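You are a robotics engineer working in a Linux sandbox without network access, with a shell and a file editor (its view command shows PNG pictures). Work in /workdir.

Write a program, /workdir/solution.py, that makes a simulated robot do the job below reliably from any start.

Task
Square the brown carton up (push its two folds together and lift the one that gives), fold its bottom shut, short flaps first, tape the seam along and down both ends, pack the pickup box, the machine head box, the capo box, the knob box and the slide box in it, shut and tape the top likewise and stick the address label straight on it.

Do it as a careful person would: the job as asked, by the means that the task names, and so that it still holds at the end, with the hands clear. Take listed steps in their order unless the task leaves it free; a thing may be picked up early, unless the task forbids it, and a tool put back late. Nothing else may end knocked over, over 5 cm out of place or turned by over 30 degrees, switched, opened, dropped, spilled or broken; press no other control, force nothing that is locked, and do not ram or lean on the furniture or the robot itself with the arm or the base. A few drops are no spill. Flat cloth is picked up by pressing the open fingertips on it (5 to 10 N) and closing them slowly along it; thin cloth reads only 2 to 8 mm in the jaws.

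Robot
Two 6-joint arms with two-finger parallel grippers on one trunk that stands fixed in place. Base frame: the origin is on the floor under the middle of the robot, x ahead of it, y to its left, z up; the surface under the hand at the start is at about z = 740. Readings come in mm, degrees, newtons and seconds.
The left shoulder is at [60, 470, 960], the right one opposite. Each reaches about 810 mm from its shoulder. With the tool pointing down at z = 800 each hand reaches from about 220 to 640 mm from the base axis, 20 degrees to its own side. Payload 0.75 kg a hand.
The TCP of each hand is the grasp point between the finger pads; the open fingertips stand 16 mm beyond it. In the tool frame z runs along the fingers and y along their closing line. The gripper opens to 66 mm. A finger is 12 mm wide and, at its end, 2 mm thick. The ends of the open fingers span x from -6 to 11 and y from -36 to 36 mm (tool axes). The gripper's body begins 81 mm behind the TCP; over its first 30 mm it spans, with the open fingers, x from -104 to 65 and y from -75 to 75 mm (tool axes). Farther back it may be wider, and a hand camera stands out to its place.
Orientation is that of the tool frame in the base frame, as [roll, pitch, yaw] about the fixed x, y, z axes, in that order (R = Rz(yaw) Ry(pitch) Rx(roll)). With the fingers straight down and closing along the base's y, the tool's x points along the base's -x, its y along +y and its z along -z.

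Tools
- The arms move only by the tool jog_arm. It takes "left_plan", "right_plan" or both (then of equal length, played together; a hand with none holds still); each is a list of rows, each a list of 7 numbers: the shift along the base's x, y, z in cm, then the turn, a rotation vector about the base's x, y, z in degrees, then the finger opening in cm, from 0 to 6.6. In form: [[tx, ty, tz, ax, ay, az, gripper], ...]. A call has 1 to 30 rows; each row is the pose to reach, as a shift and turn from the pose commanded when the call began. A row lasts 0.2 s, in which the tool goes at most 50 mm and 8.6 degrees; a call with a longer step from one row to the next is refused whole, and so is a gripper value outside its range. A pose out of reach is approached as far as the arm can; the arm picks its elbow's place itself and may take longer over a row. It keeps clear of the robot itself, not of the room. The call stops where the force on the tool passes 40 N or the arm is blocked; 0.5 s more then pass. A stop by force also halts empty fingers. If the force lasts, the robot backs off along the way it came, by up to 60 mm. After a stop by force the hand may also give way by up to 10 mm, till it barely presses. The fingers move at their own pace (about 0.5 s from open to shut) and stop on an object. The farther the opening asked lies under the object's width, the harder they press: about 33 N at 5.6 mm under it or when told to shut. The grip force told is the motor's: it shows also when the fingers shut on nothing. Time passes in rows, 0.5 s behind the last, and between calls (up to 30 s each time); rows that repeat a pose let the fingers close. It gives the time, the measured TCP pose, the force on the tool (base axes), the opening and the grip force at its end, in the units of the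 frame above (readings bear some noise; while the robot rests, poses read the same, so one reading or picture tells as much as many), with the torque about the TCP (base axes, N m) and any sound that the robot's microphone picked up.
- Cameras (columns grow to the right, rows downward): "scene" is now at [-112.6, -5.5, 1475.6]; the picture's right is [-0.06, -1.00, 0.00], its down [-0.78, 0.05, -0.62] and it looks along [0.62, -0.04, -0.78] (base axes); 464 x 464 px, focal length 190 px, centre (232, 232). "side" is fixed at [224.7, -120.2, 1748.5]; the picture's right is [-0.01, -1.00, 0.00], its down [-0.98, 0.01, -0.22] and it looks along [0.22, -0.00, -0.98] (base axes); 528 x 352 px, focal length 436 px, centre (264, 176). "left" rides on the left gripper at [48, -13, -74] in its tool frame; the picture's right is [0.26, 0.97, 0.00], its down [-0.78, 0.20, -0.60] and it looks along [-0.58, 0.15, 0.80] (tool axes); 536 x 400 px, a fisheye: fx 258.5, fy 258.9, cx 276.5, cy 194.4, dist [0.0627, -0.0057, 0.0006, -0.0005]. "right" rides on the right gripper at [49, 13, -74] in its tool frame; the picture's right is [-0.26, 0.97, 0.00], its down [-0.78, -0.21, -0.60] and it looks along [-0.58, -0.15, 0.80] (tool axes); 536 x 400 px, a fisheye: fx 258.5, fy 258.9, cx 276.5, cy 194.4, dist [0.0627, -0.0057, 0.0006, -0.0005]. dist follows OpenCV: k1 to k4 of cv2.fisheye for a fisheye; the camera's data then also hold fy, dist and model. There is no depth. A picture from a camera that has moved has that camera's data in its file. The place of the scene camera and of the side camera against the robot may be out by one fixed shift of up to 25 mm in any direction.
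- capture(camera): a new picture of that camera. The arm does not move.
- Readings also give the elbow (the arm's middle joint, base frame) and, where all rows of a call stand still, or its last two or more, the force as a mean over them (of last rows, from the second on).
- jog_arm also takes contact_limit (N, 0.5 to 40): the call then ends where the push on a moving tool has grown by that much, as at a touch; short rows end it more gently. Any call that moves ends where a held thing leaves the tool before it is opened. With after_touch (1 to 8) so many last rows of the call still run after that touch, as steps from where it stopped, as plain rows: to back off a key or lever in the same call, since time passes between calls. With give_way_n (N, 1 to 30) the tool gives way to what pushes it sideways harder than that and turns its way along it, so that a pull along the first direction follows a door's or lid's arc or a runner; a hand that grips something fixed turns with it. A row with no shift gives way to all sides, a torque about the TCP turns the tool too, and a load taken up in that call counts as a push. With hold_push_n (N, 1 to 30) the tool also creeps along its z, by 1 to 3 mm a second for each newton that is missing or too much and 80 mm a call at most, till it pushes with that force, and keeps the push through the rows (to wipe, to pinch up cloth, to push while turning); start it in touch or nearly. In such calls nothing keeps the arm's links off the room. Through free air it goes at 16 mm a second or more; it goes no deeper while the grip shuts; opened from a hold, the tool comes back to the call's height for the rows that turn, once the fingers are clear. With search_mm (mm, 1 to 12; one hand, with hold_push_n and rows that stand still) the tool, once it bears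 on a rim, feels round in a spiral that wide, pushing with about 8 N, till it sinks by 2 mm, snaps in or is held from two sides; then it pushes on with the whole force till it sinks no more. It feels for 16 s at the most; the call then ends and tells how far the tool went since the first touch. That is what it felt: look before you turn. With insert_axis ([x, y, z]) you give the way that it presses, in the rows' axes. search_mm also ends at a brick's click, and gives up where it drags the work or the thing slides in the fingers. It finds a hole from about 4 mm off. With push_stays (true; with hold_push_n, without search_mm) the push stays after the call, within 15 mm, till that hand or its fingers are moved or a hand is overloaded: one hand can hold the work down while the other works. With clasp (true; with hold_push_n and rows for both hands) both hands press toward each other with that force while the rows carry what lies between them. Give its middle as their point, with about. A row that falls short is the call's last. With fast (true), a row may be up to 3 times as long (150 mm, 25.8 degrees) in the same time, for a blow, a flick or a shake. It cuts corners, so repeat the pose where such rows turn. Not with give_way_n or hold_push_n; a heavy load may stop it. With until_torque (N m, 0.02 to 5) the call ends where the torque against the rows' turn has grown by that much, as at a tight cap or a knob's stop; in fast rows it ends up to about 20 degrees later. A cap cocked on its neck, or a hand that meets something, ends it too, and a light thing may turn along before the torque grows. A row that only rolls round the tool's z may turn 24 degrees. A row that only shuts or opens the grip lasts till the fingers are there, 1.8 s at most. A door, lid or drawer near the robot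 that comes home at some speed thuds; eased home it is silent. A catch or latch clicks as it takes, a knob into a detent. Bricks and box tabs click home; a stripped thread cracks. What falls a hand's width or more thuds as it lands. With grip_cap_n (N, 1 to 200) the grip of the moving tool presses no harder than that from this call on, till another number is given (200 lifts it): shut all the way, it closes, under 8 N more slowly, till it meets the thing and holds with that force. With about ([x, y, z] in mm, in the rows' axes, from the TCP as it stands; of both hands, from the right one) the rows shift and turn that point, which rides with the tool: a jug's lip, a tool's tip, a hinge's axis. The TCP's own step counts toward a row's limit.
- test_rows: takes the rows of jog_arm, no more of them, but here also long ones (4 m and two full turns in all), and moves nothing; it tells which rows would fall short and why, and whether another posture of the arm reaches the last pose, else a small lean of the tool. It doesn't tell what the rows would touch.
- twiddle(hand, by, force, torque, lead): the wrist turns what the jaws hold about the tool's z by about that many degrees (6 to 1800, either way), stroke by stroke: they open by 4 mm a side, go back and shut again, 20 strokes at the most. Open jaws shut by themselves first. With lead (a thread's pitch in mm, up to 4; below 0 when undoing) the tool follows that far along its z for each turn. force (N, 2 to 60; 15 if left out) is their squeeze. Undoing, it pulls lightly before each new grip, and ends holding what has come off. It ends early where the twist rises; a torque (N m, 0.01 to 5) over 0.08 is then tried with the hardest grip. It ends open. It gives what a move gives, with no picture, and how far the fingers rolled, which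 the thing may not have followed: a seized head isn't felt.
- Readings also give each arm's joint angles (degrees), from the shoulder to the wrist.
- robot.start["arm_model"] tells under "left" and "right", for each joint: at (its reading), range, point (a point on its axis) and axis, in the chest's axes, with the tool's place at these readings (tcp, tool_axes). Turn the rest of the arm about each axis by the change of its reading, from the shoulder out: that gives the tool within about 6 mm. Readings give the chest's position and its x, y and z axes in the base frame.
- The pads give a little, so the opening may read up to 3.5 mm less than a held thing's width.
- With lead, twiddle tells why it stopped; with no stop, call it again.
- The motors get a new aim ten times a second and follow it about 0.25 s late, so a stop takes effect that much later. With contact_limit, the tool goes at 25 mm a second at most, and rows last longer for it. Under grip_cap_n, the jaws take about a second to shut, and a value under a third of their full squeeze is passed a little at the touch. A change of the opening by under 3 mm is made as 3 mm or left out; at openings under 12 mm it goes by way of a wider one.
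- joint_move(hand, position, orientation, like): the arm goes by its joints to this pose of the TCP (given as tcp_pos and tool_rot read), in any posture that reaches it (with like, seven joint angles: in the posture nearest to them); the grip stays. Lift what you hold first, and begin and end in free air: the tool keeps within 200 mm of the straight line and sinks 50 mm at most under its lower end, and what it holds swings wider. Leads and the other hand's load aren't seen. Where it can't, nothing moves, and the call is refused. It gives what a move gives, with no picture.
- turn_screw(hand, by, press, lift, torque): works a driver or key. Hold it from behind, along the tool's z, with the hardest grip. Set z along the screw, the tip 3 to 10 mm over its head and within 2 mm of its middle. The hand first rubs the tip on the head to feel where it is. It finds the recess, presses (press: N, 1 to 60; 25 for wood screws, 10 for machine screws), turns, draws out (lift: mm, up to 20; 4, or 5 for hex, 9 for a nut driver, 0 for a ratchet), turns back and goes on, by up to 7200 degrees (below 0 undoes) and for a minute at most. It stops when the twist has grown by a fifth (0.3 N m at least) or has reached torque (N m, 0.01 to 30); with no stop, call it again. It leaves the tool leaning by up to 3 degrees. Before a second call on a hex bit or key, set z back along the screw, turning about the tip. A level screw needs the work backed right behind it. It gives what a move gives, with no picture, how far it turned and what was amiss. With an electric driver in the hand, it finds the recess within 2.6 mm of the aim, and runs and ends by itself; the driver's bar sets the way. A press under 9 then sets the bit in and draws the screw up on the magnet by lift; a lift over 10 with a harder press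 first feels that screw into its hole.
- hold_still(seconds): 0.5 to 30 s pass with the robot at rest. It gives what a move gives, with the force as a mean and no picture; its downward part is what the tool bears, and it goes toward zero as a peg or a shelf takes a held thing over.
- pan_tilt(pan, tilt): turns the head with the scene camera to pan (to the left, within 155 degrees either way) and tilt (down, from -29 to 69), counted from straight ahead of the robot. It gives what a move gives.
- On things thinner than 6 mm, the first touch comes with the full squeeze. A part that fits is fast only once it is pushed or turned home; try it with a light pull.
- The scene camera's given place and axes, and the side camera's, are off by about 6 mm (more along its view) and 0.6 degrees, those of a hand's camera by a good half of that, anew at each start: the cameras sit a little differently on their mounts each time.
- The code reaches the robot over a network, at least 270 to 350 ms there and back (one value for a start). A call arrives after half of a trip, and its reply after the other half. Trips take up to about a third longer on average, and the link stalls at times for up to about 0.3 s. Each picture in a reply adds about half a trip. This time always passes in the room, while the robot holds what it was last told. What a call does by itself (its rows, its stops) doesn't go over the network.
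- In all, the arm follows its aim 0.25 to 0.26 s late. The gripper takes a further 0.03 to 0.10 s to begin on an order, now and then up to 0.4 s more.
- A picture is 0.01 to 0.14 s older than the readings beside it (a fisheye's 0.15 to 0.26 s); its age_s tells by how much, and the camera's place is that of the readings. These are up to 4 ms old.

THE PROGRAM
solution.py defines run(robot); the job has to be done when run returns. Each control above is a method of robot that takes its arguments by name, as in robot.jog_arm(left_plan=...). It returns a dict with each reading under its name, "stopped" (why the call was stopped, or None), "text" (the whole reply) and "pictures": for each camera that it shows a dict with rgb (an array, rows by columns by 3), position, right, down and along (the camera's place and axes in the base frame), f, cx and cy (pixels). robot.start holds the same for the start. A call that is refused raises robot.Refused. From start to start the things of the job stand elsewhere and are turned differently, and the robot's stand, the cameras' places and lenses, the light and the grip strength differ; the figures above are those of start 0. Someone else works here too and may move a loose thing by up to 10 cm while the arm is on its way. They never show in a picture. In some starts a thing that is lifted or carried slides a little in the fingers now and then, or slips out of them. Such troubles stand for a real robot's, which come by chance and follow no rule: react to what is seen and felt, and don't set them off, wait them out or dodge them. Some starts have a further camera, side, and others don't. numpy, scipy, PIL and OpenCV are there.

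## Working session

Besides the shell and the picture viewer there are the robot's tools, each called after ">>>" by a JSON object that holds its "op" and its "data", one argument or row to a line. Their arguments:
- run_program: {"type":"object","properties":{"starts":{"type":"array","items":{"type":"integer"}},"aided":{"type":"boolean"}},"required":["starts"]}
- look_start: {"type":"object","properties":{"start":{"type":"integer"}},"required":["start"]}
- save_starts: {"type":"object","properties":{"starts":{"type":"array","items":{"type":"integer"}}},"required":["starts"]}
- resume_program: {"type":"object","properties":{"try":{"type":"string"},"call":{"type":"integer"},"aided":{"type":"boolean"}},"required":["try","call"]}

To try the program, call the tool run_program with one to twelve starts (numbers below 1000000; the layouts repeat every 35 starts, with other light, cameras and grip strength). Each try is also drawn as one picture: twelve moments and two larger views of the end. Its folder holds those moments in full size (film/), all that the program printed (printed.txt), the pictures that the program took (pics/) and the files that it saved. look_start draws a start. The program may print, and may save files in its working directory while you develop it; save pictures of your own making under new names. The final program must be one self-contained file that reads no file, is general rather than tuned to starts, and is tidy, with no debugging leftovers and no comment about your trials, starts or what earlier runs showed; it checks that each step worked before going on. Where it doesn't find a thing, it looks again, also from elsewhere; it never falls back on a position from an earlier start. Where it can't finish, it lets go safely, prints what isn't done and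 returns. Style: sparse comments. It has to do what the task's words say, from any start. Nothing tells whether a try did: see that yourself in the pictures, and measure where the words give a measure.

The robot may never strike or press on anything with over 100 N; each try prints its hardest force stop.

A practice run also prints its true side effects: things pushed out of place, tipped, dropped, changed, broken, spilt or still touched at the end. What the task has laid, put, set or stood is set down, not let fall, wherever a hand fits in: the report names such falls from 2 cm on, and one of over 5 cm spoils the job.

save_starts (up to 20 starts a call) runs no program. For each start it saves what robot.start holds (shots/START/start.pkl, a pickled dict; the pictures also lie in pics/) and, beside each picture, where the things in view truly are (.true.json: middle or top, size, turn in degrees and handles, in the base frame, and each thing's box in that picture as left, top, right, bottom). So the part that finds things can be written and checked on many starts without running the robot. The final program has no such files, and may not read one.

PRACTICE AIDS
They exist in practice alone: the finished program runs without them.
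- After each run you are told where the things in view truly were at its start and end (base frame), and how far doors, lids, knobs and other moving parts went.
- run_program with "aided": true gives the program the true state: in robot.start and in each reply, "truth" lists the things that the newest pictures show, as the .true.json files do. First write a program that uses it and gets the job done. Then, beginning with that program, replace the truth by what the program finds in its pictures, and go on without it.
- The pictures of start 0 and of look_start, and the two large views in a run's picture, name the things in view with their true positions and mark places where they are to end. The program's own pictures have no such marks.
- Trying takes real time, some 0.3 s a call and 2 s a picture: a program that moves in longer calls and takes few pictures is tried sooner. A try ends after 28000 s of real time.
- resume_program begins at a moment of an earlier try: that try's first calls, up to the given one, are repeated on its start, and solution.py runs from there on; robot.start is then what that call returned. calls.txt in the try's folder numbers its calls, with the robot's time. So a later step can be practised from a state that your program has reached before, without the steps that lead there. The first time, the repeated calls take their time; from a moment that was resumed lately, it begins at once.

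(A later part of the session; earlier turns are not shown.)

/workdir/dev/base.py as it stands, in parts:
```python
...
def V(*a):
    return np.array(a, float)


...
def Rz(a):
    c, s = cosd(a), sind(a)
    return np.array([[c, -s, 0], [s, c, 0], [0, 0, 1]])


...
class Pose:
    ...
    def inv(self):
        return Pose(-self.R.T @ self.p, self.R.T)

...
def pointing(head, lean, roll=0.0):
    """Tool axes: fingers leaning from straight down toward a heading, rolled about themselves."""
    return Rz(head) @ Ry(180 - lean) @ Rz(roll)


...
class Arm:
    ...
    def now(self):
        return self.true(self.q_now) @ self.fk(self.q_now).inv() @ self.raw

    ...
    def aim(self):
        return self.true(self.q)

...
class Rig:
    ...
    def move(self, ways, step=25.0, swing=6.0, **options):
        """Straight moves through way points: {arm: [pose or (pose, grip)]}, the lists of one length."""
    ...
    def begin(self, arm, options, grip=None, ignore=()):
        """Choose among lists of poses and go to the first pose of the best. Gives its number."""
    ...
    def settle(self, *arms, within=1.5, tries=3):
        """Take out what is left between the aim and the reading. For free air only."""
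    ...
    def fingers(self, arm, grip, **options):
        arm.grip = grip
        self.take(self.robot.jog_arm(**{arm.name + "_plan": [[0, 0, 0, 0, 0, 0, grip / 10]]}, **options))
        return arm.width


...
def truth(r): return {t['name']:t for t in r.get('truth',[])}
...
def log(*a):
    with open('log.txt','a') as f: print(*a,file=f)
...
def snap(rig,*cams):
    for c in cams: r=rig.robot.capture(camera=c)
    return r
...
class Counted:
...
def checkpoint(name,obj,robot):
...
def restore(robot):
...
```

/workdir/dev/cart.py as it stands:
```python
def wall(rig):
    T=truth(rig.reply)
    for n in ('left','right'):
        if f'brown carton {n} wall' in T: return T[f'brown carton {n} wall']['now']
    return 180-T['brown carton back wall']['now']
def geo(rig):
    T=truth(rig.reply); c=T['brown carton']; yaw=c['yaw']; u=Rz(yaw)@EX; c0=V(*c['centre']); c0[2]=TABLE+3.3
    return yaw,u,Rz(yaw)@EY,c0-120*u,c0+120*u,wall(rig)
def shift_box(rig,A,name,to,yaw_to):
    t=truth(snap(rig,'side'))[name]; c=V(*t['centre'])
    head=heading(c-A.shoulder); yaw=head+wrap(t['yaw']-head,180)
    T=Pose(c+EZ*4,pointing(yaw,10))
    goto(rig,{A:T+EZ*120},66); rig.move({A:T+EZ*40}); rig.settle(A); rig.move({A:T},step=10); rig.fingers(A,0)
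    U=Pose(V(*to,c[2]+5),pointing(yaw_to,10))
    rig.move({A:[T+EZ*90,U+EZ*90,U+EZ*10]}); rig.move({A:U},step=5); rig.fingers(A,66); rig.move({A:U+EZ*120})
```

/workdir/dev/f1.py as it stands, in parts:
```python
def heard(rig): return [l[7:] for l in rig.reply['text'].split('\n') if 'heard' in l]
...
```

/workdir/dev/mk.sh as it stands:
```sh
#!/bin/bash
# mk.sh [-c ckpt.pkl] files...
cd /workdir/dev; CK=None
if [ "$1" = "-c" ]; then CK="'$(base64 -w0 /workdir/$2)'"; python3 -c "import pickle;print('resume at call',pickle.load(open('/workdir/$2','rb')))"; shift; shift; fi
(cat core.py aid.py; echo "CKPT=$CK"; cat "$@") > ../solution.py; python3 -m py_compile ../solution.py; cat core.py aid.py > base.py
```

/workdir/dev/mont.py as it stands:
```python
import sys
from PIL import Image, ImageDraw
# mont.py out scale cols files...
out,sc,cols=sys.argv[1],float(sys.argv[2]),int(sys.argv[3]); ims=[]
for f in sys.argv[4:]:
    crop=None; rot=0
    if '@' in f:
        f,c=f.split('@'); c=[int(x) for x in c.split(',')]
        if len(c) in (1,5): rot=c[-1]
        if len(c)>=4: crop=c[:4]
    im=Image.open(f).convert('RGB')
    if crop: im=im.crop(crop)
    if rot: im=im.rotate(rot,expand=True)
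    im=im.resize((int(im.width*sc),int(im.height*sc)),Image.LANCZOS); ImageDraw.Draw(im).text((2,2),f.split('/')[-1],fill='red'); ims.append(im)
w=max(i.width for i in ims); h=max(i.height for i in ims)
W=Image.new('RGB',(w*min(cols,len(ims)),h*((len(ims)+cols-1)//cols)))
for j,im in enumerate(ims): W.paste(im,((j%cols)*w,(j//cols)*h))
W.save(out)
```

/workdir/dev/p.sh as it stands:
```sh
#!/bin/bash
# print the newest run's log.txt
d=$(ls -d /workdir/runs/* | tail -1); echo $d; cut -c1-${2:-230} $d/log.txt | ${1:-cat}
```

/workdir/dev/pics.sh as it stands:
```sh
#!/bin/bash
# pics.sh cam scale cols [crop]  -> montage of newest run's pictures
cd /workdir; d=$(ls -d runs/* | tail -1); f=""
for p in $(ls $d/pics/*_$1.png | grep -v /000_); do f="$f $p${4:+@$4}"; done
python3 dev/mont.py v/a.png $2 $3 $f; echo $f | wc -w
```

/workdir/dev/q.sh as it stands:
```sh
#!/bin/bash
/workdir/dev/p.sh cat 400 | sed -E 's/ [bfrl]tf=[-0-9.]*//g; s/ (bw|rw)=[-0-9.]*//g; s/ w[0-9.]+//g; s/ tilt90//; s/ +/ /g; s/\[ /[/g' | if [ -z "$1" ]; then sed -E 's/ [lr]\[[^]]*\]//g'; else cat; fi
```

```bash
cd /workdir/dev; ./pics.sh left 0.8 3; ./p.sh
```

```text
6
/workdir/runs/058_start20
(0, 63, 90) [  32.    18.4  137.1 -146.2   41.4   76.6]
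at F [-3.1  1.9  1.8] w 30.0 e [-0.1  0.5 -0.3] ([580.0, 274.0, 815.0], -99.0, 0, [76.0, 114.0, 0.0], [814.0, 816.0], 'rel', array([-0.4, 19.4, 51.1])) [] None
shut F [-15.3   5.6  16.4] w 0.1 e [3.4 0.1 7.8] ([582.0, 274.0, 823.0], -98.0, 0, [76.0, 114.0, 0.0], [815.0, 831.0], 'rel', array([-0.3, 17.6, 50.3])) [] None
pull10 F [ 4.5 -2.   0.4] w 0.0 e [2.1 0.5 5.9] ([569.0, 276.0, 830.0], -98.0, 24, [76.0, 114.0, 0.0], [815.0, 844.0], 'rel', array([-0.6, 22.1, 46. ])) [] None
pull30 F [ 2.5 -0.7 -4. ] w 0.0 e [ 0.1  0.9 -1.3] ([549.0, 279.0, 820.0], -98.0, 10, [76.0, 114.0, 0.0], [811.0, 829.0], 'rel', array([-0.8, 16.9, 50.8])) [] None
pull60 F [ 3.1 -1.3 -3.1] w 0.0 e [-0.6  0.8 -1.3] ([519.0, 284.0, 825.0], -98.0, 6, [76.0, 114.0, 0.0], [814.0, 836.0], 'rel', array([-0.3, 15. , 51.9])) [] None
pull100 F [ 1.9 -1.5 -4.7] w 0.0 e [0.7 0.5 0.1] ([471.0, 292.0, 817.0], -98.0, 42, [76.0, 114.0, 0.0], [782.0, 853.0], 'rel', array([  0.1, -11.1,  54.1])) [] None
pull120 F [ 0.3 -0.9 -3.6] w 0.0 e [-0.8  0.2 -1.3] ([450.0, 294.0, 907.0], -98.0, 40, [76.0, 114.0, 0.0], [872.0, 941.0], 'rel', array([-0.7, -9.2, 53.8])) [] None
CHECKPOINT label 285
```

View /workdir/v/a.png

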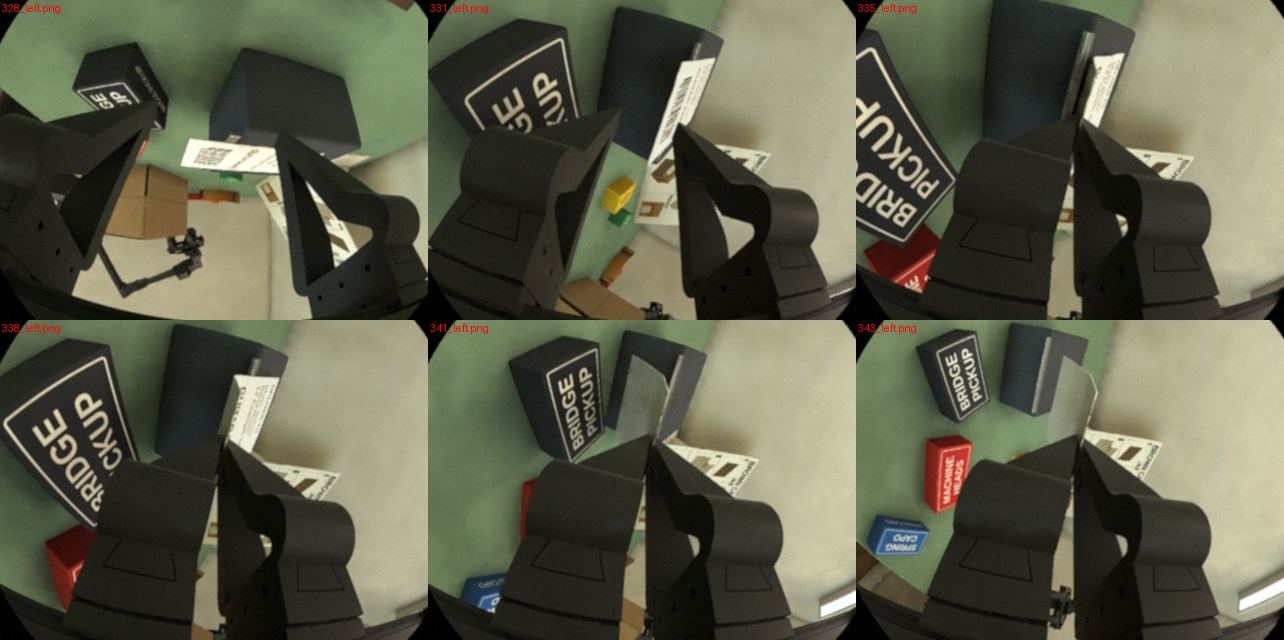

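```bash
cd /workdir/dev; cat > g3.py <<'E'
def lab(rig,tag,arm,F):
    t=truth(rig.reply).get('address label')
    log(tag,'F',arm.force,'w',arm.width,'e',arm.now.p-arm.aim.p,t and (F.inv()@V(*t['centre']),t['yaw'],t['tilt'],t.get('foot_top_z')),heard(rig),rig.reply['stopped'])
def run(robot):
    robot=Counted(robot); rig=restore(robot); L,R=rig.arms
    F=Pose((382,-172,924),Rz(-68)); ig=('carton',)
    T=lambda p,Rm: F@Pose(np.asarray(p,float)-Rm[:,2]*16,Rm)
    Rm=pointing(0,63,90); y=-41
    way=[T((-13,y,95),Rm),T((-13,y,66),Rm),T((-22,y,52),Rm),T((-32,y,34),Rm),T((-38,y,16),Rm),T((-40,y,4),Rm)]
    rig.begin(L,[way],None,ig); rig.settle(L); lab(rig,'over',L,F)
    keys=[(h,l,ro) for h in (180,150,120) for l in (20,35) for ro in (90,-90,0)]
    opts=[[T((70,y,70),pointing(*k)),T((45,y,25),pointing(*k)),T((45,y,-6),pointing(*k)),T((-10,y,-6),pointing(*k))] for k in keys]
    k=rig.begin(R,opts,0,ig); Rp=pointing(*keys[k]); log(keys[k]); snap(rig,'right')
    for i,p in enumerate(way[1:]):
        rig.move({L:p},step=6); lab(rig,f'down{i}',L,F); snap(rig,'right')
    checkpoint('laid',rig,robot)
    rig.move({R:T((40,y,20),Rp)}); rig.settle(R); rig.move({R:T((40,y,-7),Rp)},step=5); lab(rig,'press',R,F)
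    rig.move({R:T((0,y,-7),Rp)},step=5); lab(rig,'wipe',R,F); snap(rig,'left')
    rig.fingers(L,14); lab(rig,'open',L,F); snap(rig,'right')
    rig.move({L:T((-55,y,10),Rm)},step=4); lab(rig,'back',L,F); snap(rig,'right')
    rig.move({L:T((-85,y,14),Rm)},step=4); lab(rig,'back',L,F); snap(rig,'right')
    rig.move({L:T((-140,y,60),Rm)}); lab(rig,'back',L,F)
    rig.move({R:T((-50,y,-7),Rp)},step=5); lab(rig,'wipe',R,F)
    rig.move({R:T((0,y,60),Rp)}); lab(rig,'up',R,F); snap(rig,'right','side')
    checkpoint('stuck',rig,robot)
E
./mk.sh -c runs/058_start20/ck_label.pkl cart.py flap.py f1.py g3.py && python3 dry.py 20; cat /tmp/dry/log.txt | head -3
```

```text
resume at call 285Traceback (most recent call last):
  File "/workdir/dev/dry.py", line 48, in <module>
    m=Mock(); M['run'](m); print('dry ok, clock',round(m.last['clock']))
              ~~~~~~~~^^^
  File "/workdir/solution.py", line 695, in run
    rig.begin(L,[way],None,ig); rig.settle(L); lab(rig,'over',L,F)
    ~~~~~~~~~^^^^^^^^^^^^^^^^^
  File "/workdir/solution.py", line 430, in begin
    raise Trouble(f"the {arm.name} arm can't work at {np.round(options[0][-1].p)}")
<run_path>.Trouble: the left arm can't work at [ 324. -137.  935.]
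cat: /tmp/dry/log.txt: No such file or directory
```

```bash
cd /workdir/dev; sed -i "s/    rig.begin(L,\[way\],None,ig)/    if DRY: why(rig,L,way,ig)\n    rig.begin(L,[way],None,ig)/" g3.py; ./mk.sh -c runs/058_start20/ck_label.pkl cart.py flap.py f1.py g3.py && python3 dry.py 20 2>&1 | grep -v '^ '
```

```text
resume at call 285
cannot follow from [ 65.3  33.5  67.9   9.   16.2 -97.3]
cannot follow from [  65.3   33.5   67.9 -171.   -15.6   82.7]
Traceback (most recent call last):
<run_path>.Trouble: the left arm can't work at [ 324. -137.  935.]
```

```bash
cd /workdir/dev; sed -i "s/F=Pose((382,-172,924),Rz(-68))/F=Pose((400,-160,924),Rz(-42))/" g3.py; ./mk.sh -c runs/058_start20/ck_label.pkl cart.py flap.py f1.py g3.py && python3 dry.py 20 2>&1 | grep -v '^  '
```

```text
resume at call 285
[ 72.3  42.4  52.  -47.6  37.3 -31.3] [ 73.8  42.1  70.6 -73.3  29.7  -0.5] slack 25 jerk 8 {}
cannot follow from [ 72.3  42.4  52.  132.4 -36.7 148.7]
dry ok, clock 596
```

>>> {"op": "resume_program", "data": {
  "try": "runs/058_start20",
  "call": 285,
  "aided": true
}}

```text
start 20: the program ran to its end; ended at 602 s after 30 calls; force stops 0; side effects: none; picture: runs/059_start20/film.png
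truly, at the start (base frame, mm): brown carton middle [449.0, -114.0, 742.0], turned -72.0 degrees; pickup box middle [465.0, 287.0, 759.0], turned 102.0 degrees; brown carton inside top [407.0, -128.0, 823.0], turned -72.0 degrees; machine head box middle [428.0, 164.0, 756.0], turned 68.0 degrees; capo box middle [327.0, 122.0, 753.0], turned 124.0 degrees; knob box middle [588.0, 58.0, 754.0], turned -26.0 degrees; slide box middle [621.0, -58.0, 756.0], turned -55.0 degrees; address label middle [580.0, 274.0, 815.0], turned -99.0 degrees; brown carton left bottom flap middle [353.0, -104.0, 748.0], turned to 0.0 degrees (shut 90.0, open 0.0); brown carton front bottom flap middle [362.0, -143.0, 742.0], turned to 0.0 degrees (shut 90.0, open 0.0); brown carton left wall middle [436.0, -76.0, 748.0], turned to 2.0 degrees (shut 90.0, open 0.0); brown carton back bottom flap middle [413.0, -295.0, 751.0], turned to 0.0 degrees (shut 90.0, open 0.0); brown carton back wall middle [499.0, -266.0, 751.0], turned to 178.0 degrees (shut 90.0, open 0.0); brown carton left top flap middle [519.0, -49.0, 748.0], turned to 0.0 degrees (shut 90.0, open 0.0); brown carton front top flap middle [536.0, -86.0, 742.0], turned to 0.0 degrees (shut 90.0, open 0.0); brown carton back top flap middle [586.0, -237.0, 751.0], turned to 0.0 degrees (shut 90.0, open 0.0)
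truly, at the end (base frame, mm): brown carton middle [268.0, -168.0, 871.0], turned -69.0 degrees; pickup box middle [465.0, 287.0, 759.0], turned 102.0 degrees; brown carton inside top [344.0, -139.0, 916.0], turned -69.0 degrees; machine head box middle [428.0, 164.0, 756.0], turned 68.0 degrees; capo box middle [327.0, 122.0, 753.0], turned 124.0 degrees; knob box middle [599.0, 59.0, 754.0], turned -21.0 degrees; slide box middle [622.0, -59.0, 756.0], turned -55.0 degrees; address label middle [332.0, -155.0, 924.0], turned -133.0 degrees; brown carton right bottom flap middle [376.0, -217.0, 918.0], turned to 89.9 degrees (shut 90.0, open 0.0); brown carton left bottom flap middle [315.0, -67.0, 918.0], turned to 89.9 degrees (shut 90.0, open 0.0); brown carton back bottom flap middle [385.0, -131.0, 922.0], turned to 90.1 degrees (shut 90.0, open 0.0); brown carton front bottom flap middle [306.0, -154.0, 922.0], turned to 90.2 degrees (shut 90.0, open 0.0); brown carton left wall middle [303.0, -28.0, 871.0], turned to 87.6 degrees (shut 90.0, open 0.0); brown carton right wall middle [389.0, -256.0, 871.0], turned to 87.6 degrees (shut 90.0, open 0.0); brown carton back wall middle [423.0, -116.0, 871.0], turned to 92.4 degrees (shut 90.0, open 0.0); brown carton left top flap middle [303.0, -29.0, 784.0], turned to 0.8 degrees (shut 90.0, open 0.0)
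truly, parts that move: brown carton left bottom flap turns from 90 (shut) to 0 (open) degrees: 0 at the start, 0 to 89.9 on the way, 89.9 at the end; brown carton front bottom flap turns from 90 (shut) to 0 (open) degrees: 0 at the start, 0 to 90.2 on the way, 90.2 at the end; brown carton left wall turns from 90 (shut) to 0 (open) degrees: 2 at the start, 2 to 87.6 on the way, 87.6 at the end; brown carton back bottom flap turns from 90 (shut) to 0 (open) degrees: 0 at the start, 0 to 90.2 on the way, 90.1 at the end; brown carton back wall turns from 90 (shut) to 0 (open) degrees: 178 at the start, 92.4 to 178 on the way, 92.4 at the end; brown carton left top flap turns from 90 (shut) to 0 (open) degrees: 0 at the start, 0 to 0.8 on the way, 0.8 at the end; brown carton front top flap turns from 90 (shut) to 0 (open) degrees: 0 at the start, -2.6 to 0.9 on the way, 0.8 at the end; brown carton back top flap turns from 90 (shut) to 0 (open) degrees: 0 at the start, 0 to 1.1 on the way, 1.1 at the end
```

```bash
cd /workdir/dev; ./pics.sh right 0.62 4; ./p.sh
```

```text
10
/workdir/runs/059_start20
over F [-2.9  7.9 -1.7] w 0.0 e [-1.2 -0.3  0.3] (array([ 15.5, -42.6,  67. ]), -131.0, 41, [956.0, 1025.0]) [] None
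(120, 35, 0)
down0 F [-0.6 -0.5  1.6] w 0.0 e [-3.7 -1.6 -1.2] (array([ 13.9, -45.3,  36. ]), -132.0, 41, [925.0, 995.0]) [] None
down1 F [ 2.2 -7.8 -0.1] w 0.0 e [ 0.5 -0.4 -0. ] (array([ 12. , -41.7,  29. ]), -131.0, 33, [924.0, 982.0]) [] None
down2 F [ 2.6 -6.4 -1.6] w 0.0 e [ 0.1 -0.8 -0.6] (array([  5.6, -42.1,  20. ]), -132.0, 21, [924.0, 964.0]) [] None
down3 F [ 0.5 -1.9  0.8] w 0.0 e [-0.1 -0.8  3.5] (array([  1.3, -41.8,  13. ]), -131.0, 10, [924.0, 950.0]) [] None
down4 F [-1.3  1.3  7.1] w 0.0 e [-0.  -1.3  6.8] (array([ -0.1, -41.8,   8. ]), -131.0, 0, [924.0, 941.0]) [] None
CHECKPOINT laid 299
press F [-3.2 -4.5 17.4] w 0.0 e [ 2.6  2.2 12.8] (array([  1.5, -39. ,   8. ]), -131.0, 0, [924.0, 941.0]) [] None
wipe F [ 6.5 -6.2  9.4] w 0.0 e [ 8.8 -7.1 13.3] (array([ -0.8, -42.4,   8. ]), -131.0, 0, [924.0, 940.0]) [] None
open F [-1.5  0.8  6.4] w 13.6 e [-1.2 -1.4  5.6] (array([ -3., -43.,   4.]), -131.0, 0, [924.0, 933.0]) [] None
back F [ 3.  -7.  -1.9] w 14.0 e [0.7 0.2 0.3] (array([ -5.8, -42.9,   2. ]), -131.0, 0, [924.0, 929.0]) [] None
back F [ 2.2 -6.  -1.5] w 14.0 e [-0.   0.1 -1.4] (array([ -5.8, -42.9,   2. ]), -131.0, 0, [924.0, 927.0]) [] None
back F [ 1.3 -5.4 -1.3] w 14.0 e [ 0.8  0.9 -1.7] (array([ -5.8, -42.9,   1. ]), -131.0, 0, [924.0, 927.0]) [] None
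wipe F [ 4.5 -2.5 10.1] w 0.0 e [ 5.6 -1.7 13.6] (array([-55.2, -40.3,   0. ]), -132.0, 1, [923.0, 926.0]) [] None
up F [ 0.8 -0.7 -1.7] w 0.0 e [0.2 0.  0.4] (array([-53.9, -41.8,   0. ]), -133.0, 0, [924.0, 925.0]) [] None
CHECKPOINT stuck 315
```

View /workdir/v/a.png

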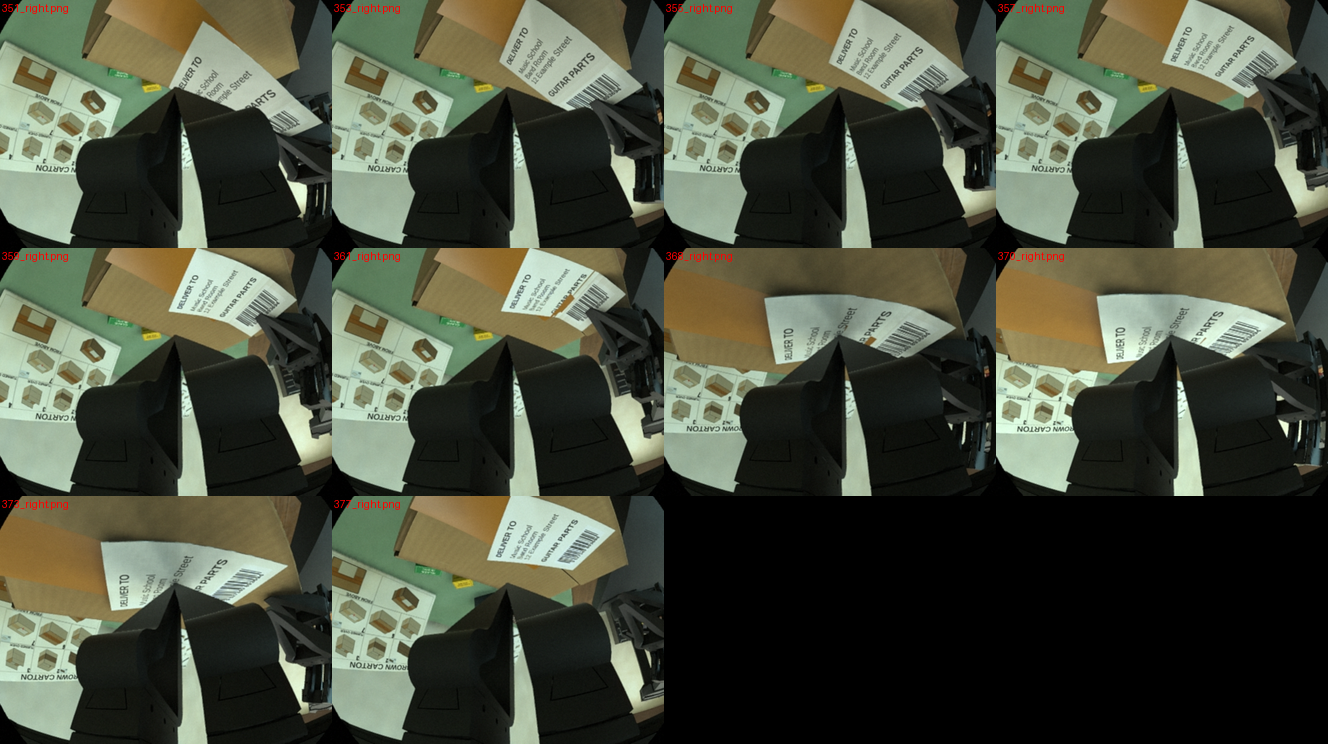

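```bash
cd /workdir/runs; for d in 0[0-4]*; do for f in $d/log.txt $d/printed.txt; do [ -f $f ] && grep -oE '(lbf|rbf)=[-0-9.]+' $f | sed 's/.*=//' | sort -n | tail -1 | sed "s/^/$d /"; done; done | awk '$2>95' | tr '\n' ';'; echo; cut -c1-200 039*/log.txt | sed -E 's/ [bfrl]tf=[-0-9.]*//g; s/ (bw|rw)=[-0-9.]*//g; s/ +/ /g' | head -60
```

```text
024_start20 95.7;028_start20 140.7;029_start20 107.9;031_start20 107.5;032_start20 117.6;034_start20 97.3;035_start20 97.6;037_start20 108;038_start20 108.4;
[ 380.2 -159. 922. ] -47.0
left (42, 90) [ 69.8 16.6 86.6 -22.8 40.2 -52.3]
left short t278 l[322.8 -66.6 922.7] e[ 2.9 -1.7 12.5] F[ 0.3 -1. 7.4] w66.0 | C[318, -218, 872] yaw-48 tilt90 bbf=-0.9 fbf=-2.1 lbf=73.9 lw=87 rbf=-0.7 
right short t284 l[321.3 -65.5 915.6] e[ 1.5 -0.6 5.5] F[-0.8 0.1 3.5] w66.0 r[ 429.8 -152.5 939.8] e[ 2.4 -7.5 2.8] F[ 3.8 -1.1 5.9] w66.0 | C[310, -215, 872] yaw-49 tilt90 bbf=-0.9 fbf
wedge t285 l[321.3 -65.4 915.2] e[ 1.5 -0.5 5.1] F[-0.9 0.7 4.7] w66.0 r[ 421.5 -145.1 930.1] e[ 1. -7.4 3.1] F[ 2.2 -1.9 6.1] w66.0 | C[310, -214, 871] yaw-49 tilt90 bbf=-0.9 fbf=-1.5 
 at [18.1 39.7 8.1] [-108.5 20.7 -6.8]
wedge t287 l[321. -65.2 914.5] e[ 1.2 -0.3 4.4] F[-3.7 3.6 6.1] w66.0 r[ 410.4 -133.1 926.6] e[ 7.6 -14.4 1.6] F[ 3.9 -7.1 3.7] w64.5 | C[311, -214, 872] yaw-49 tilt90 bbf=-0.9 fbf=-1
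 at [ 1.7 39.7 4.6] [-108.9 20.6 -7.5]
wedge t289 l[320.4 -64.7 911.7] e[0.6 0.2 1.6] F[-0.7 0.6 1.9] w66.0 r[ 411.5 -131.9 917. ] e[ 1.2 -5.2 6. ] F[ 0.8 -1.4 9.6] w64.0 | C[312, -214, 871] yaw-48 tilt90 bbf=-0.6 fbf=-1.5 lbf
 at [ 1.6 41.4 -5. ] [-109.7 20.6 -10.3]
left up t292 r[ 411.7 -131.7 916.7] e[ 1.4 -5. 5.7] F[ 1.2 -1.3 12.3] w64.0 | C[312, -214, 871] yaw-48 tilt90 bbf=-0.4 fbf=-1.5 lbf=92.4 lw=87.9 rbf=92.6 
left off t298 r[ 411.8 -131.7 916.7] e[ 1.5 -5. 5.7] F[ 0.8 -1.5 11.4] w64.0 | C[312, -214, 871] yaw-48 tilt90 bbf=-0.4 fbf=-1.4 lbf=92.4 lw=87.9 rbf=92.7 
CHECKPOINT wedge 147
A t301 l[ 217.9 -175.5 994.5] e[-6.7 -1.7 -2.8] F[ -0.5 -12. -0.2] w65.6 r[ 412. -131.4 916.7] e[ 1.7 -4.6 5.7] F[ 2.9 1.1 10.8] w64.0 | C[313, -213, 872] yaw-48 tilt90 bbf=-0.1
A t302 l[ 226.9 -163.6 992.1] e[-13.6 -4. 0.3] F[ -4.4 -12. -0.3] w65.1 r[ 412. -130.8 916.8] e[ 1.7 -4. 5.8] F[4.6 3.3 8.2] w64.0 | C[311, -212, 875] yaw-49 tilt91 bbf=1.3
A t304 l[ 238.3 -152.1 983.3] e[-16.5 -5.5 4.4] F[ -4.6 -12.8 1.9] w65.0 r[ 412.1 -130.6 916.7] e[ 1.8 -3.8 5.7] F[4.7 3.7 9.3] w63.9 | C[311, -211, 876] yaw-49 tilt91 bbf=1.6 f
A t305 l[ 247.8 -144.4 966.7] e[-16.9 -6.6 8.1] F[-7. -1.2 6.8] w65.3 r[ 412.5 -130.4 916.6] e[ 2.2 -3.6 5.6] F[4.9 2.3 8. ] w64.0 | C[312, -210, 871] yaw-49 tilt90 bbf=0.3 fbf
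A t307 l[ 260.2 -139.3 950.9] e[-7. -3.7 11. ] F[-2. -2. 7.9] w65.9 r[ 412.4 -130.3 916.6] e[ 2.1 -3.5 5.6] F[2.6 1. 9.5] w64.0 | C[312, -210, 871] yaw-49 tilt90 bbf=0.3 fbf=66
A t308 l[ 266.6 -138.3 934.9] e[ 0.1 -2.1 12.4] F[-1. 5.3 6.4] w66.0 r[ 412.3 -130.4 916.5] e[ 2. -3.6 5.5] F[ 1.9 -0.2 10.3] w64.0 | C[312, -210, 871] yaw-49 tilt90 bbf=0.2 fbf
A t309 l[ 266.9 -138. 927.4] e[ 0.6 -1.7 16.2] F[-2.3 0.6 13.3] w66.0 r[ 412.2 -130.7 916.5] e[ 1.9 -3.9 5.5] F[ 0.8 -1.4 9.7] w64.0 | C[312, -211, 871] yaw-49 tilt90 bbf=0.1 fbf
wedge out t313 l[ 265.4 -139.1 927.5] e[-0.8 -2.7 16.4] F[-2.4 -1.5 12.3] w66.0 | C[311, -212, 871] yaw-49 tilt90 bbf=-0.2 fbf=90.3 lbf=90 lw=87.7 rbf=90 
CHECKPOINT A 156
B 0
B t318 l[ 262.8 -140.2 927.5] e[-3.5 -3.8 16.3] F[-3.5 -1.3 12.1] w66.0 r[ 402.2 -66.1 1000. ] e[ 1.2 -1.8 1.5] F[7.4 6.5 1.3] w0.0 | C[306, -214, 872] yaw-51 tilt90 bbf=10 fbf=90.3
B t319 l[ 257.9 -141.4 926.4] e[-8.4 -5.1 15.2] F[-5.7 1.2 13.2] w66.0 r[ 387.2 -81.8 1000.5] e[ 2.5 -3.2 3.7] F[9.1 4.4 2.5] w0.0 | C[293, -217, 873] yaw-57 tilt89 bbf=17.2 fbf=90.3
B t320 l[ 257.5 -141.6 926.2] e[-8.8 -5.2 15. ] F[-4.3 -1.5 12.9] w66.0 r[372. -92.8 995.9] e[ 2.2 -1.4 8.1] F[8.5 6.5 3.6] w0.0 | C[291, -217, 873] yaw-58 tilt89 bbf=30.3 fbf=90.3 
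B t322 l[ 257.5 -141.7 926.2] e[-8.8 -5.3 15. ] F[-3.5 -1.7 11.9] w66.0 r[ 359.6 -103.9 982.4] e[ 1.4 -2.3 9.7] F[6.7 5.5 5.6] w0.0 | C[291, -217, 873] yaw-58 tilt89 bbf=50.2 fbf=90.3
B t323 l[ 258.3 -141.5 926.3] e[-8. -5.1 15.1] F[-3.5 -2.1 12.1] w66.0 r[ 351.9 -108.4 968.5] e[-0.5 -1.8 10.1] F[4.3 4.2 5.3] w0.0 | C[292, -217, 873] yaw-58 tilt89 bbf=66 fbf=90.3
B t324 l[ 259.8 -141.2 926.7] e[-6.4 -4.9 15.5] F[-3.5 -1.1 11.8] w66.0 r[ 348.7 -111. 946.9] e[-0.9 -2. 4.4] F[3.1 1.4 6.4] w0.0 | C[293, -217, 873] yaw-58 tilt89 bbf=86.5 fbf=90.3
B t326 l[ 260.7 -140.7 926.4] e[-5.6 -4.4 15.2] F[-2.2 0.8 13.2] w66.0 r[ 348.8 -111.3 942.3] e[-0.6 -2.1 7.4] F[ 3.2 -1.1 13. ] w0.0 | C[294, -216, 873] yaw-58 tilt89 bbf=90.3 fbf=90.3 ft
CHECKPOINT B 167
right off t330 l[ 264.4 -139.8 926.8] e[-1.9 -3.5 15.6] F[-0.7 0.3 12.4] w66.0 | C[298, -216, 873] yaw-58 tilt89 bbf=48.7 fbf=90.3 lbf=90 lw=87.6 rbf=90 
left up t333 l[ 254.9 -144.3 996.7] e[0. 1.9 0.5] F[ 0. 6.2 -2. ] w66.0 | C[293, -210, 871] yaw-61 tilt90 bbf=48.2 fbf=52.9 lbf=88.8 lw=87.6 rbf=88.7 
span t335 l[ 284.8 -104.8 1013.1] e[ 1.6 1. -0.2] F[ 1.7 -6.7 1. ] w66.0 | C[293, -210, 871] yaw-61 tilt90 bbf=48.2 fbf=52.9 lbf=88.8 lw=87.6 rbf=88.7 
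span t337 l[ 319.4 -85.1 1013.3] e[ 1.2 1.4 -0. ] F[ 3. -7.7 -0.8] w66.0 | C[293, -210, 871] yaw-61 tilt90 bbf=48.2 fbf=52.9 lbf=88.8 lw=87.6 rbf=88.7 
span t339 l[320.1 -84.3 984.5] e[1.9 2.1 1.2] F[ 0.9 -0.3 2.9] w66.0 | C[293, -210, 871] yaw-61 tilt90 bbf=48.9 fbf=52.8 lbf=88.8 lw=87.6 rbf=88.8 
span t340 l[321. -85.8 971. ] e[2.8 0.7 7.7] F[1.4 0.3 5.4] w66.0 | C[293, -210, 871] yaw-61 tilt90 bbf=59.5 fbf=62.1 lbf=89 lw=87.6 rbf=89 
span t342 l[321.6 -86.4 956.4] e[ 3.5 0. 13.1] F[ 0.9 -1.2 8.4] w66.0 | C[286, -205, 873] yaw-61 tilt88 bbf=72.5 fbf=75.4 lbf=89.4 lw=87.6 rbf=89.3 
span t343 l[322.4 -88.6 947.3] e[ 4.2 -2.2 22. ] F[-0.2 -2.2 12.4] w65.1 | C[287, -206, 873] yaw-61 tilt89 bbf=85.1 fbf=84.3 lbf=89.6 lw=87.6 rbf=89.6 
CHECKPOINT span 180
```

```bash
cd /workdir/runs; for d in 02[0-9]*; do if grep -q 'flap135' $d/log.txt $d/printed.txt 2>/dev/null; then echo $d; cat $d/log.txt $d/printed.txt 2>/dev/null | sed -E 's/ [bfrl]tf=[-0-9.]*//g; s/ (bw|rw)=[-0-9.]*//g; s/ +/ /g' | cut -c1-200; fi; done; for d in 01[0-9]*; do if grep -q 'flap135' $d/log.txt $d/printed.txt 2>/dev/null; then echo $d; cat $d/log.txt $d/printed.txt 2>/dev/null | sed -E 's/ [bfrl]tf=[-0-9.]*//g; s/ (bw|rw)=[-0-9.]*//g; s/ +/ /g' | cut -c1-200; fi; done
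```

```text
024_start20
firm t166 r[ 492.3 -182.4 902. ] e[ 2.5 4.8 18.4] F[-3.5 -2.4 17.4] w46.5 | C[450, -77, 742] yaw-70 tilt0 bbf=0 fbf=0.3 lbf=0 lw=92.2 rbf=-0.7 
[ 82.4 17. 117.3 92.9 -58.8 -49.5]
flap45 t179 l[311.8 -25.2 822.2] e[-4.4 -0.2 -2.1] F[-4.5 7.5 1.9] w0.0 r[ 493.7 -184.1 902. ] e[ 3.9 3.1 18.3] F[-3.5 -3.3 18.7] w46.3 | C[450, -77, 742] yaw-70 tilt0 bbf=0 fbf=0.3 lbf=36.6 lw=91.5 r
 back-10 t181 | C[450, -77, 742] yaw-70 tilt0 bbf=0 fbf=0.3 lbf=15.6 lw=91.5 rbf=-0.7 
flap90 t185 l[351.5 -37. 823.7] e[-6.5 -4.7 -0.6] F[-4.4 4.1 1.9] w0.0 r[ 494. -184.1 902.1] e[ 4.2 3.1 18.5] F[-1. -1.8 17.1] w46.3 | C[451, -76, 742] yaw-70 tilt0 bbf=0 fbf=0.3 lbf=74.5 lw=91.4 rbf=
CHECKPOINT f90 89
 back5 t189 | C[452, -76, 742] yaw-70 tilt0 bbf=0 fbf=0.3 lbf=37.4 lw=91.4 rbf=-0.7 
flap115 t193 l[372. -26.8 822.7] e[-7.7 -4.8 -1.6] F[-2.3 -6.4 -4.2] w0.0 r[ 495.1 -184.3 902.1] e[ 5.3 2.8 18.4] F[ 0.7 -1.5 16.7] w46.0 | C[454, -74, 742] yaw-72 tilt0 bbf=-0.4 fbf=0.3 lbf=90.5 lw=9
CHECKPOINT f115 92
 back30 t197 | C[455, -74, 742] yaw-72 tilt0 bbf=-0.5 fbf=0.3 lbf=46.8 lw=90.7 rbf=-0.7 
flap135 t201 l[384.8 -12.6 823.3] e[-7.9 -4.9 -1. ] F[-1.1 -6.8 -3.9] w0.0 r[ 496.2 -184.9 902.2] e[ 6.3 2.3 18.5] F[ 1.6 -0.7 17. ] w46.3 | C[461, -72, 742] yaw-75 tilt0 bbf=-0.7 fbf=0.3 lbf=95.7 lw=
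CHECKPOINT f135 95
 back50 t205 | C[461, -71, 742] yaw-75 tilt0 bbf=-1 fbf=0.3 lbf=51.7 lw=90.2 rbf=-0.7 
CHECKPOINT c 98
STOP stopped in row 4 (right hand): the held thing left the tool; the commanded pose is now the measured one []
ease t209 r[ 497.3 -195. 903.5] e[ 3.4 3.4 13.9] F[2.8 2.8 5.1] w44.7 | C[460, -73, 742] yaw-76 tilt0 bbf=-1 fbf=-0.1 lbf=51.7 lw=86.8 rbf=-0.7 
ease t211 r[ 504.4 -216.1 912.6] e[ 3.6 1.1 13. ] F[ 0.6 0.4 -2. ] w44.1 | C[460, -78, 742] yaw-76 tilt1 bbf=-1 fbf=-1.8 lbf=51.6 lw=85.6 rbf=-0.7 
off t214 r[ 517.9 -253.4 933.7] e[ 3.5 1.4 14. ] F[-0.2 0.7 -2.1] w44.1 | C[460, -78, 742] yaw-76 tilt1 bbf=-1 fbf=-1.8 lbf=51.6 lw=85.6 rbf=-0.7 
```

```bash
cd /workdir/runs; for d in 028* 032*; do echo $d; cat $d/log.txt $d/printed.txt 2>/dev/null | sed -E 's/ [bfrl]tf=[-0-9.]*//g; s/ (bw|rw|lw)=[-0-9.]*//g; s/ [lr]\[[^]]*\]//g; s/ w[0-9.]+//g; s/ +/ /g' | cut -c1-160 | head -30; done
```

```text
028_start20
[ 380.2 -159. 922. ] -47.0
0
L90 t268 e[-1.4 7.6 5.1] F[-0.3 1.5 6.1] | C[316, -214, 871] yaw-48 tilt90 bbf=-0.9 fbf=-1.5 lbf=84.3 rbf=-0.7 
 back t271 | C[316, -214, 871] yaw-48 tilt90 bbf=-0.9 fbf=-1.5 lbf=77.3 rbf=-0.7 
L110 t276 e[ 2.7 7.7 12.4] F[ 2.4 0.7 16.9] | C[318, -211, 871] yaw-49 tilt90 bbf=0.8 fbf=-1.4 lbf=97.6 
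 back t279 | C[317, -212, 871] yaw-48 tilt90 bbf=0.6 fbf=-1.4 lbf=73.5 rbf=-0.7 
L130 t284 e[13.1 6.7 27.1] F[ 4.8 -3. 25.3] | C[323, -204, 872] yaw-49 tilt90 bbf=5.4 fbf=-1.4 lbf=102 
 back t288 | C[318, -211, 871] yaw-49 tilt90 bbf=1.3 fbf=-1.4 lbf=92.4 rbf=-0.7 
L150 t293 e[-1.2 4.5 4.9] F[-0.4 -2.5 7. ] | C[303, -199, 875] yaw-50 tilt89 bbf=-1.4 fbf=-1.3 lbf=140.7 
 back t299 | C[308, -200, 871] yaw-49 tilt90 bbf=-1.4 fbf=-1.2 lbf=139.2 rbf=-0.7 
CHECKPOINT e 144
032_start20
1 [[inf, 9, 2, inf, 1], [11, 10, 8, 12, 7]]
-1 [[inf, inf, 1, inf, 1], [1, 1, 1, 1, 1]]
L t277 e[ 4.6 -2.9 25.5] F[ 0.9 2.5 16.6] | C[292, -177, 871] yaw-75 tilt90 bbf=-0.7 fbf=-3.3 lbf=68.4 rbf=-0.7 
R t282 e[ 7.9 0.7 18.9] F[ 2.8 4.4 13.7] e[ 5.2 -0.5 18. ] F[ -1.8 -11.3 31.3] | C[273, -151, 871] yaw-86 tilt90 bbf=-0.7 fbf=-1.5 lbf=86.1 rbf=83.2 
CHECKPOINT held 138
k8 t286 e[-0.2 -2. 13.3] F[-5.4 5.6 6.9] e[ 5.3 0.5 15. ] F[ 0.8 -1.8 8.5] | C[269, -150, 871] yaw-87 tilt90 bbf=-0.7 fbf=-1.9 lbf=102 rbf=94.4 
k9 t288 e[ 4.4 0. 12. ] F[-2. 5.6 5.7] e[ 4.2 -0.8 9.3] F[-3. -2.8 11.4] | C[265, -150, 871] yaw-88 tilt90 bbf=14.5 fbf=-1.4 lbf=108.1 rbf=117.6 
k10 t290 e[ 7.4 3.8 14.2] F[ 6.9 -4.2 4.5] e[ 2.2 -0.2 9.5] F[-3.1 -3.6 12.5] | C[258, -149, 869] yaw-87 tilt89 bbf=23.5 fbf=-1.4 lbf=104.8 rbf=117.5 
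k11 t292 e[ 8.8 1.2 14.8] F[ 10.1 -12.3 4.7] e[-2.9 3. 7. ] F[-11.9 2.2 7.4] | C[255, -147, 867] yaw-88 tilt88 bbf=30.7 fbf=-1.4 lbf=100.8 rbf=115.3 
STOP stopped in row 3 (left hand): the arm was blocked (hand on something outside); the commanded pose is now the measured one []
k12 t294 e[-0.2 0.1 0.1] F[1.7 0.4 0.6] e[0.2 0.3 0.1] F[0.8 0.5 3.4] | C[262, -142, 868] yaw-89 tilt88 bbf=33.2 fbf=-1.3 lbf=100.5 rbf=101 
CHECKPOINT k12 148
k13 t297 e[10.6 -0.8 36.3] F[ 6.5 -3.7 -1.8] e[-3.2 2.4 2.2] F[-6.3 3.4 1.4] | C[259, -145, 886] yaw-83 tilt89 bbf=38.6 fbf=-1.3 lbf=102.5 rbf=83.4 
k14 t299 e[ 1.6 -3.3 36.8] F[-1.4 3.5 0.4] e[ 0.5 -0.9 -0.7] F[-3.3 -0.8 -1.9] | C[251, -146, 886] yaw-79 tilt89 bbf=36.1 fbf=-1.2 lbf=100 rbf=83.3 
k15 t301 e[ 0.1 -3.4 31.6] F[-2.3 6.2 -0.4] e[ 0.9 -1.6 -2. ] F[ 0.4 0.7 -2.2] | C[241, -140, 878] yaw-79 tilt87 bbf=24.4 fbf=-1.2 lbf=85 rbf=82.3 
k16 t303 e[ 6.2 -0.4 32.2] F[ 4.5 0.6 10.4] e[-1.3 0.5 -2.5] F[-1.9 -1.5 5.6] | C[242, -145, 873] yaw-79 tilt89 bbf=24.5 fbf=-1.2 lbf=84.7 rbf=82.5 
k17 t305 e[ 9.1 -0.4 43.6] F[ 4.5 4.5 18.5] e[-1.4 2.1 5.9] F[-5.3 -5.4 20.6] | C[245, -143, 867] yaw-77 tilt89 bbf=26.2 fbf=-1.2 lbf=79.3 rbf=91 
k18 t310 e[-2.7 1. 39.1] F[-1.4 3.2 -3.5] e[ 1.1 -0.6 -5.1] F[-0.5 0.8 -4.6] | C[354, -140, 880] yaw-67 tilt43 bbf=14.2 fbf=-1.2 lbf=70.6 rbf=88 
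CHECKPOINT out 161
```

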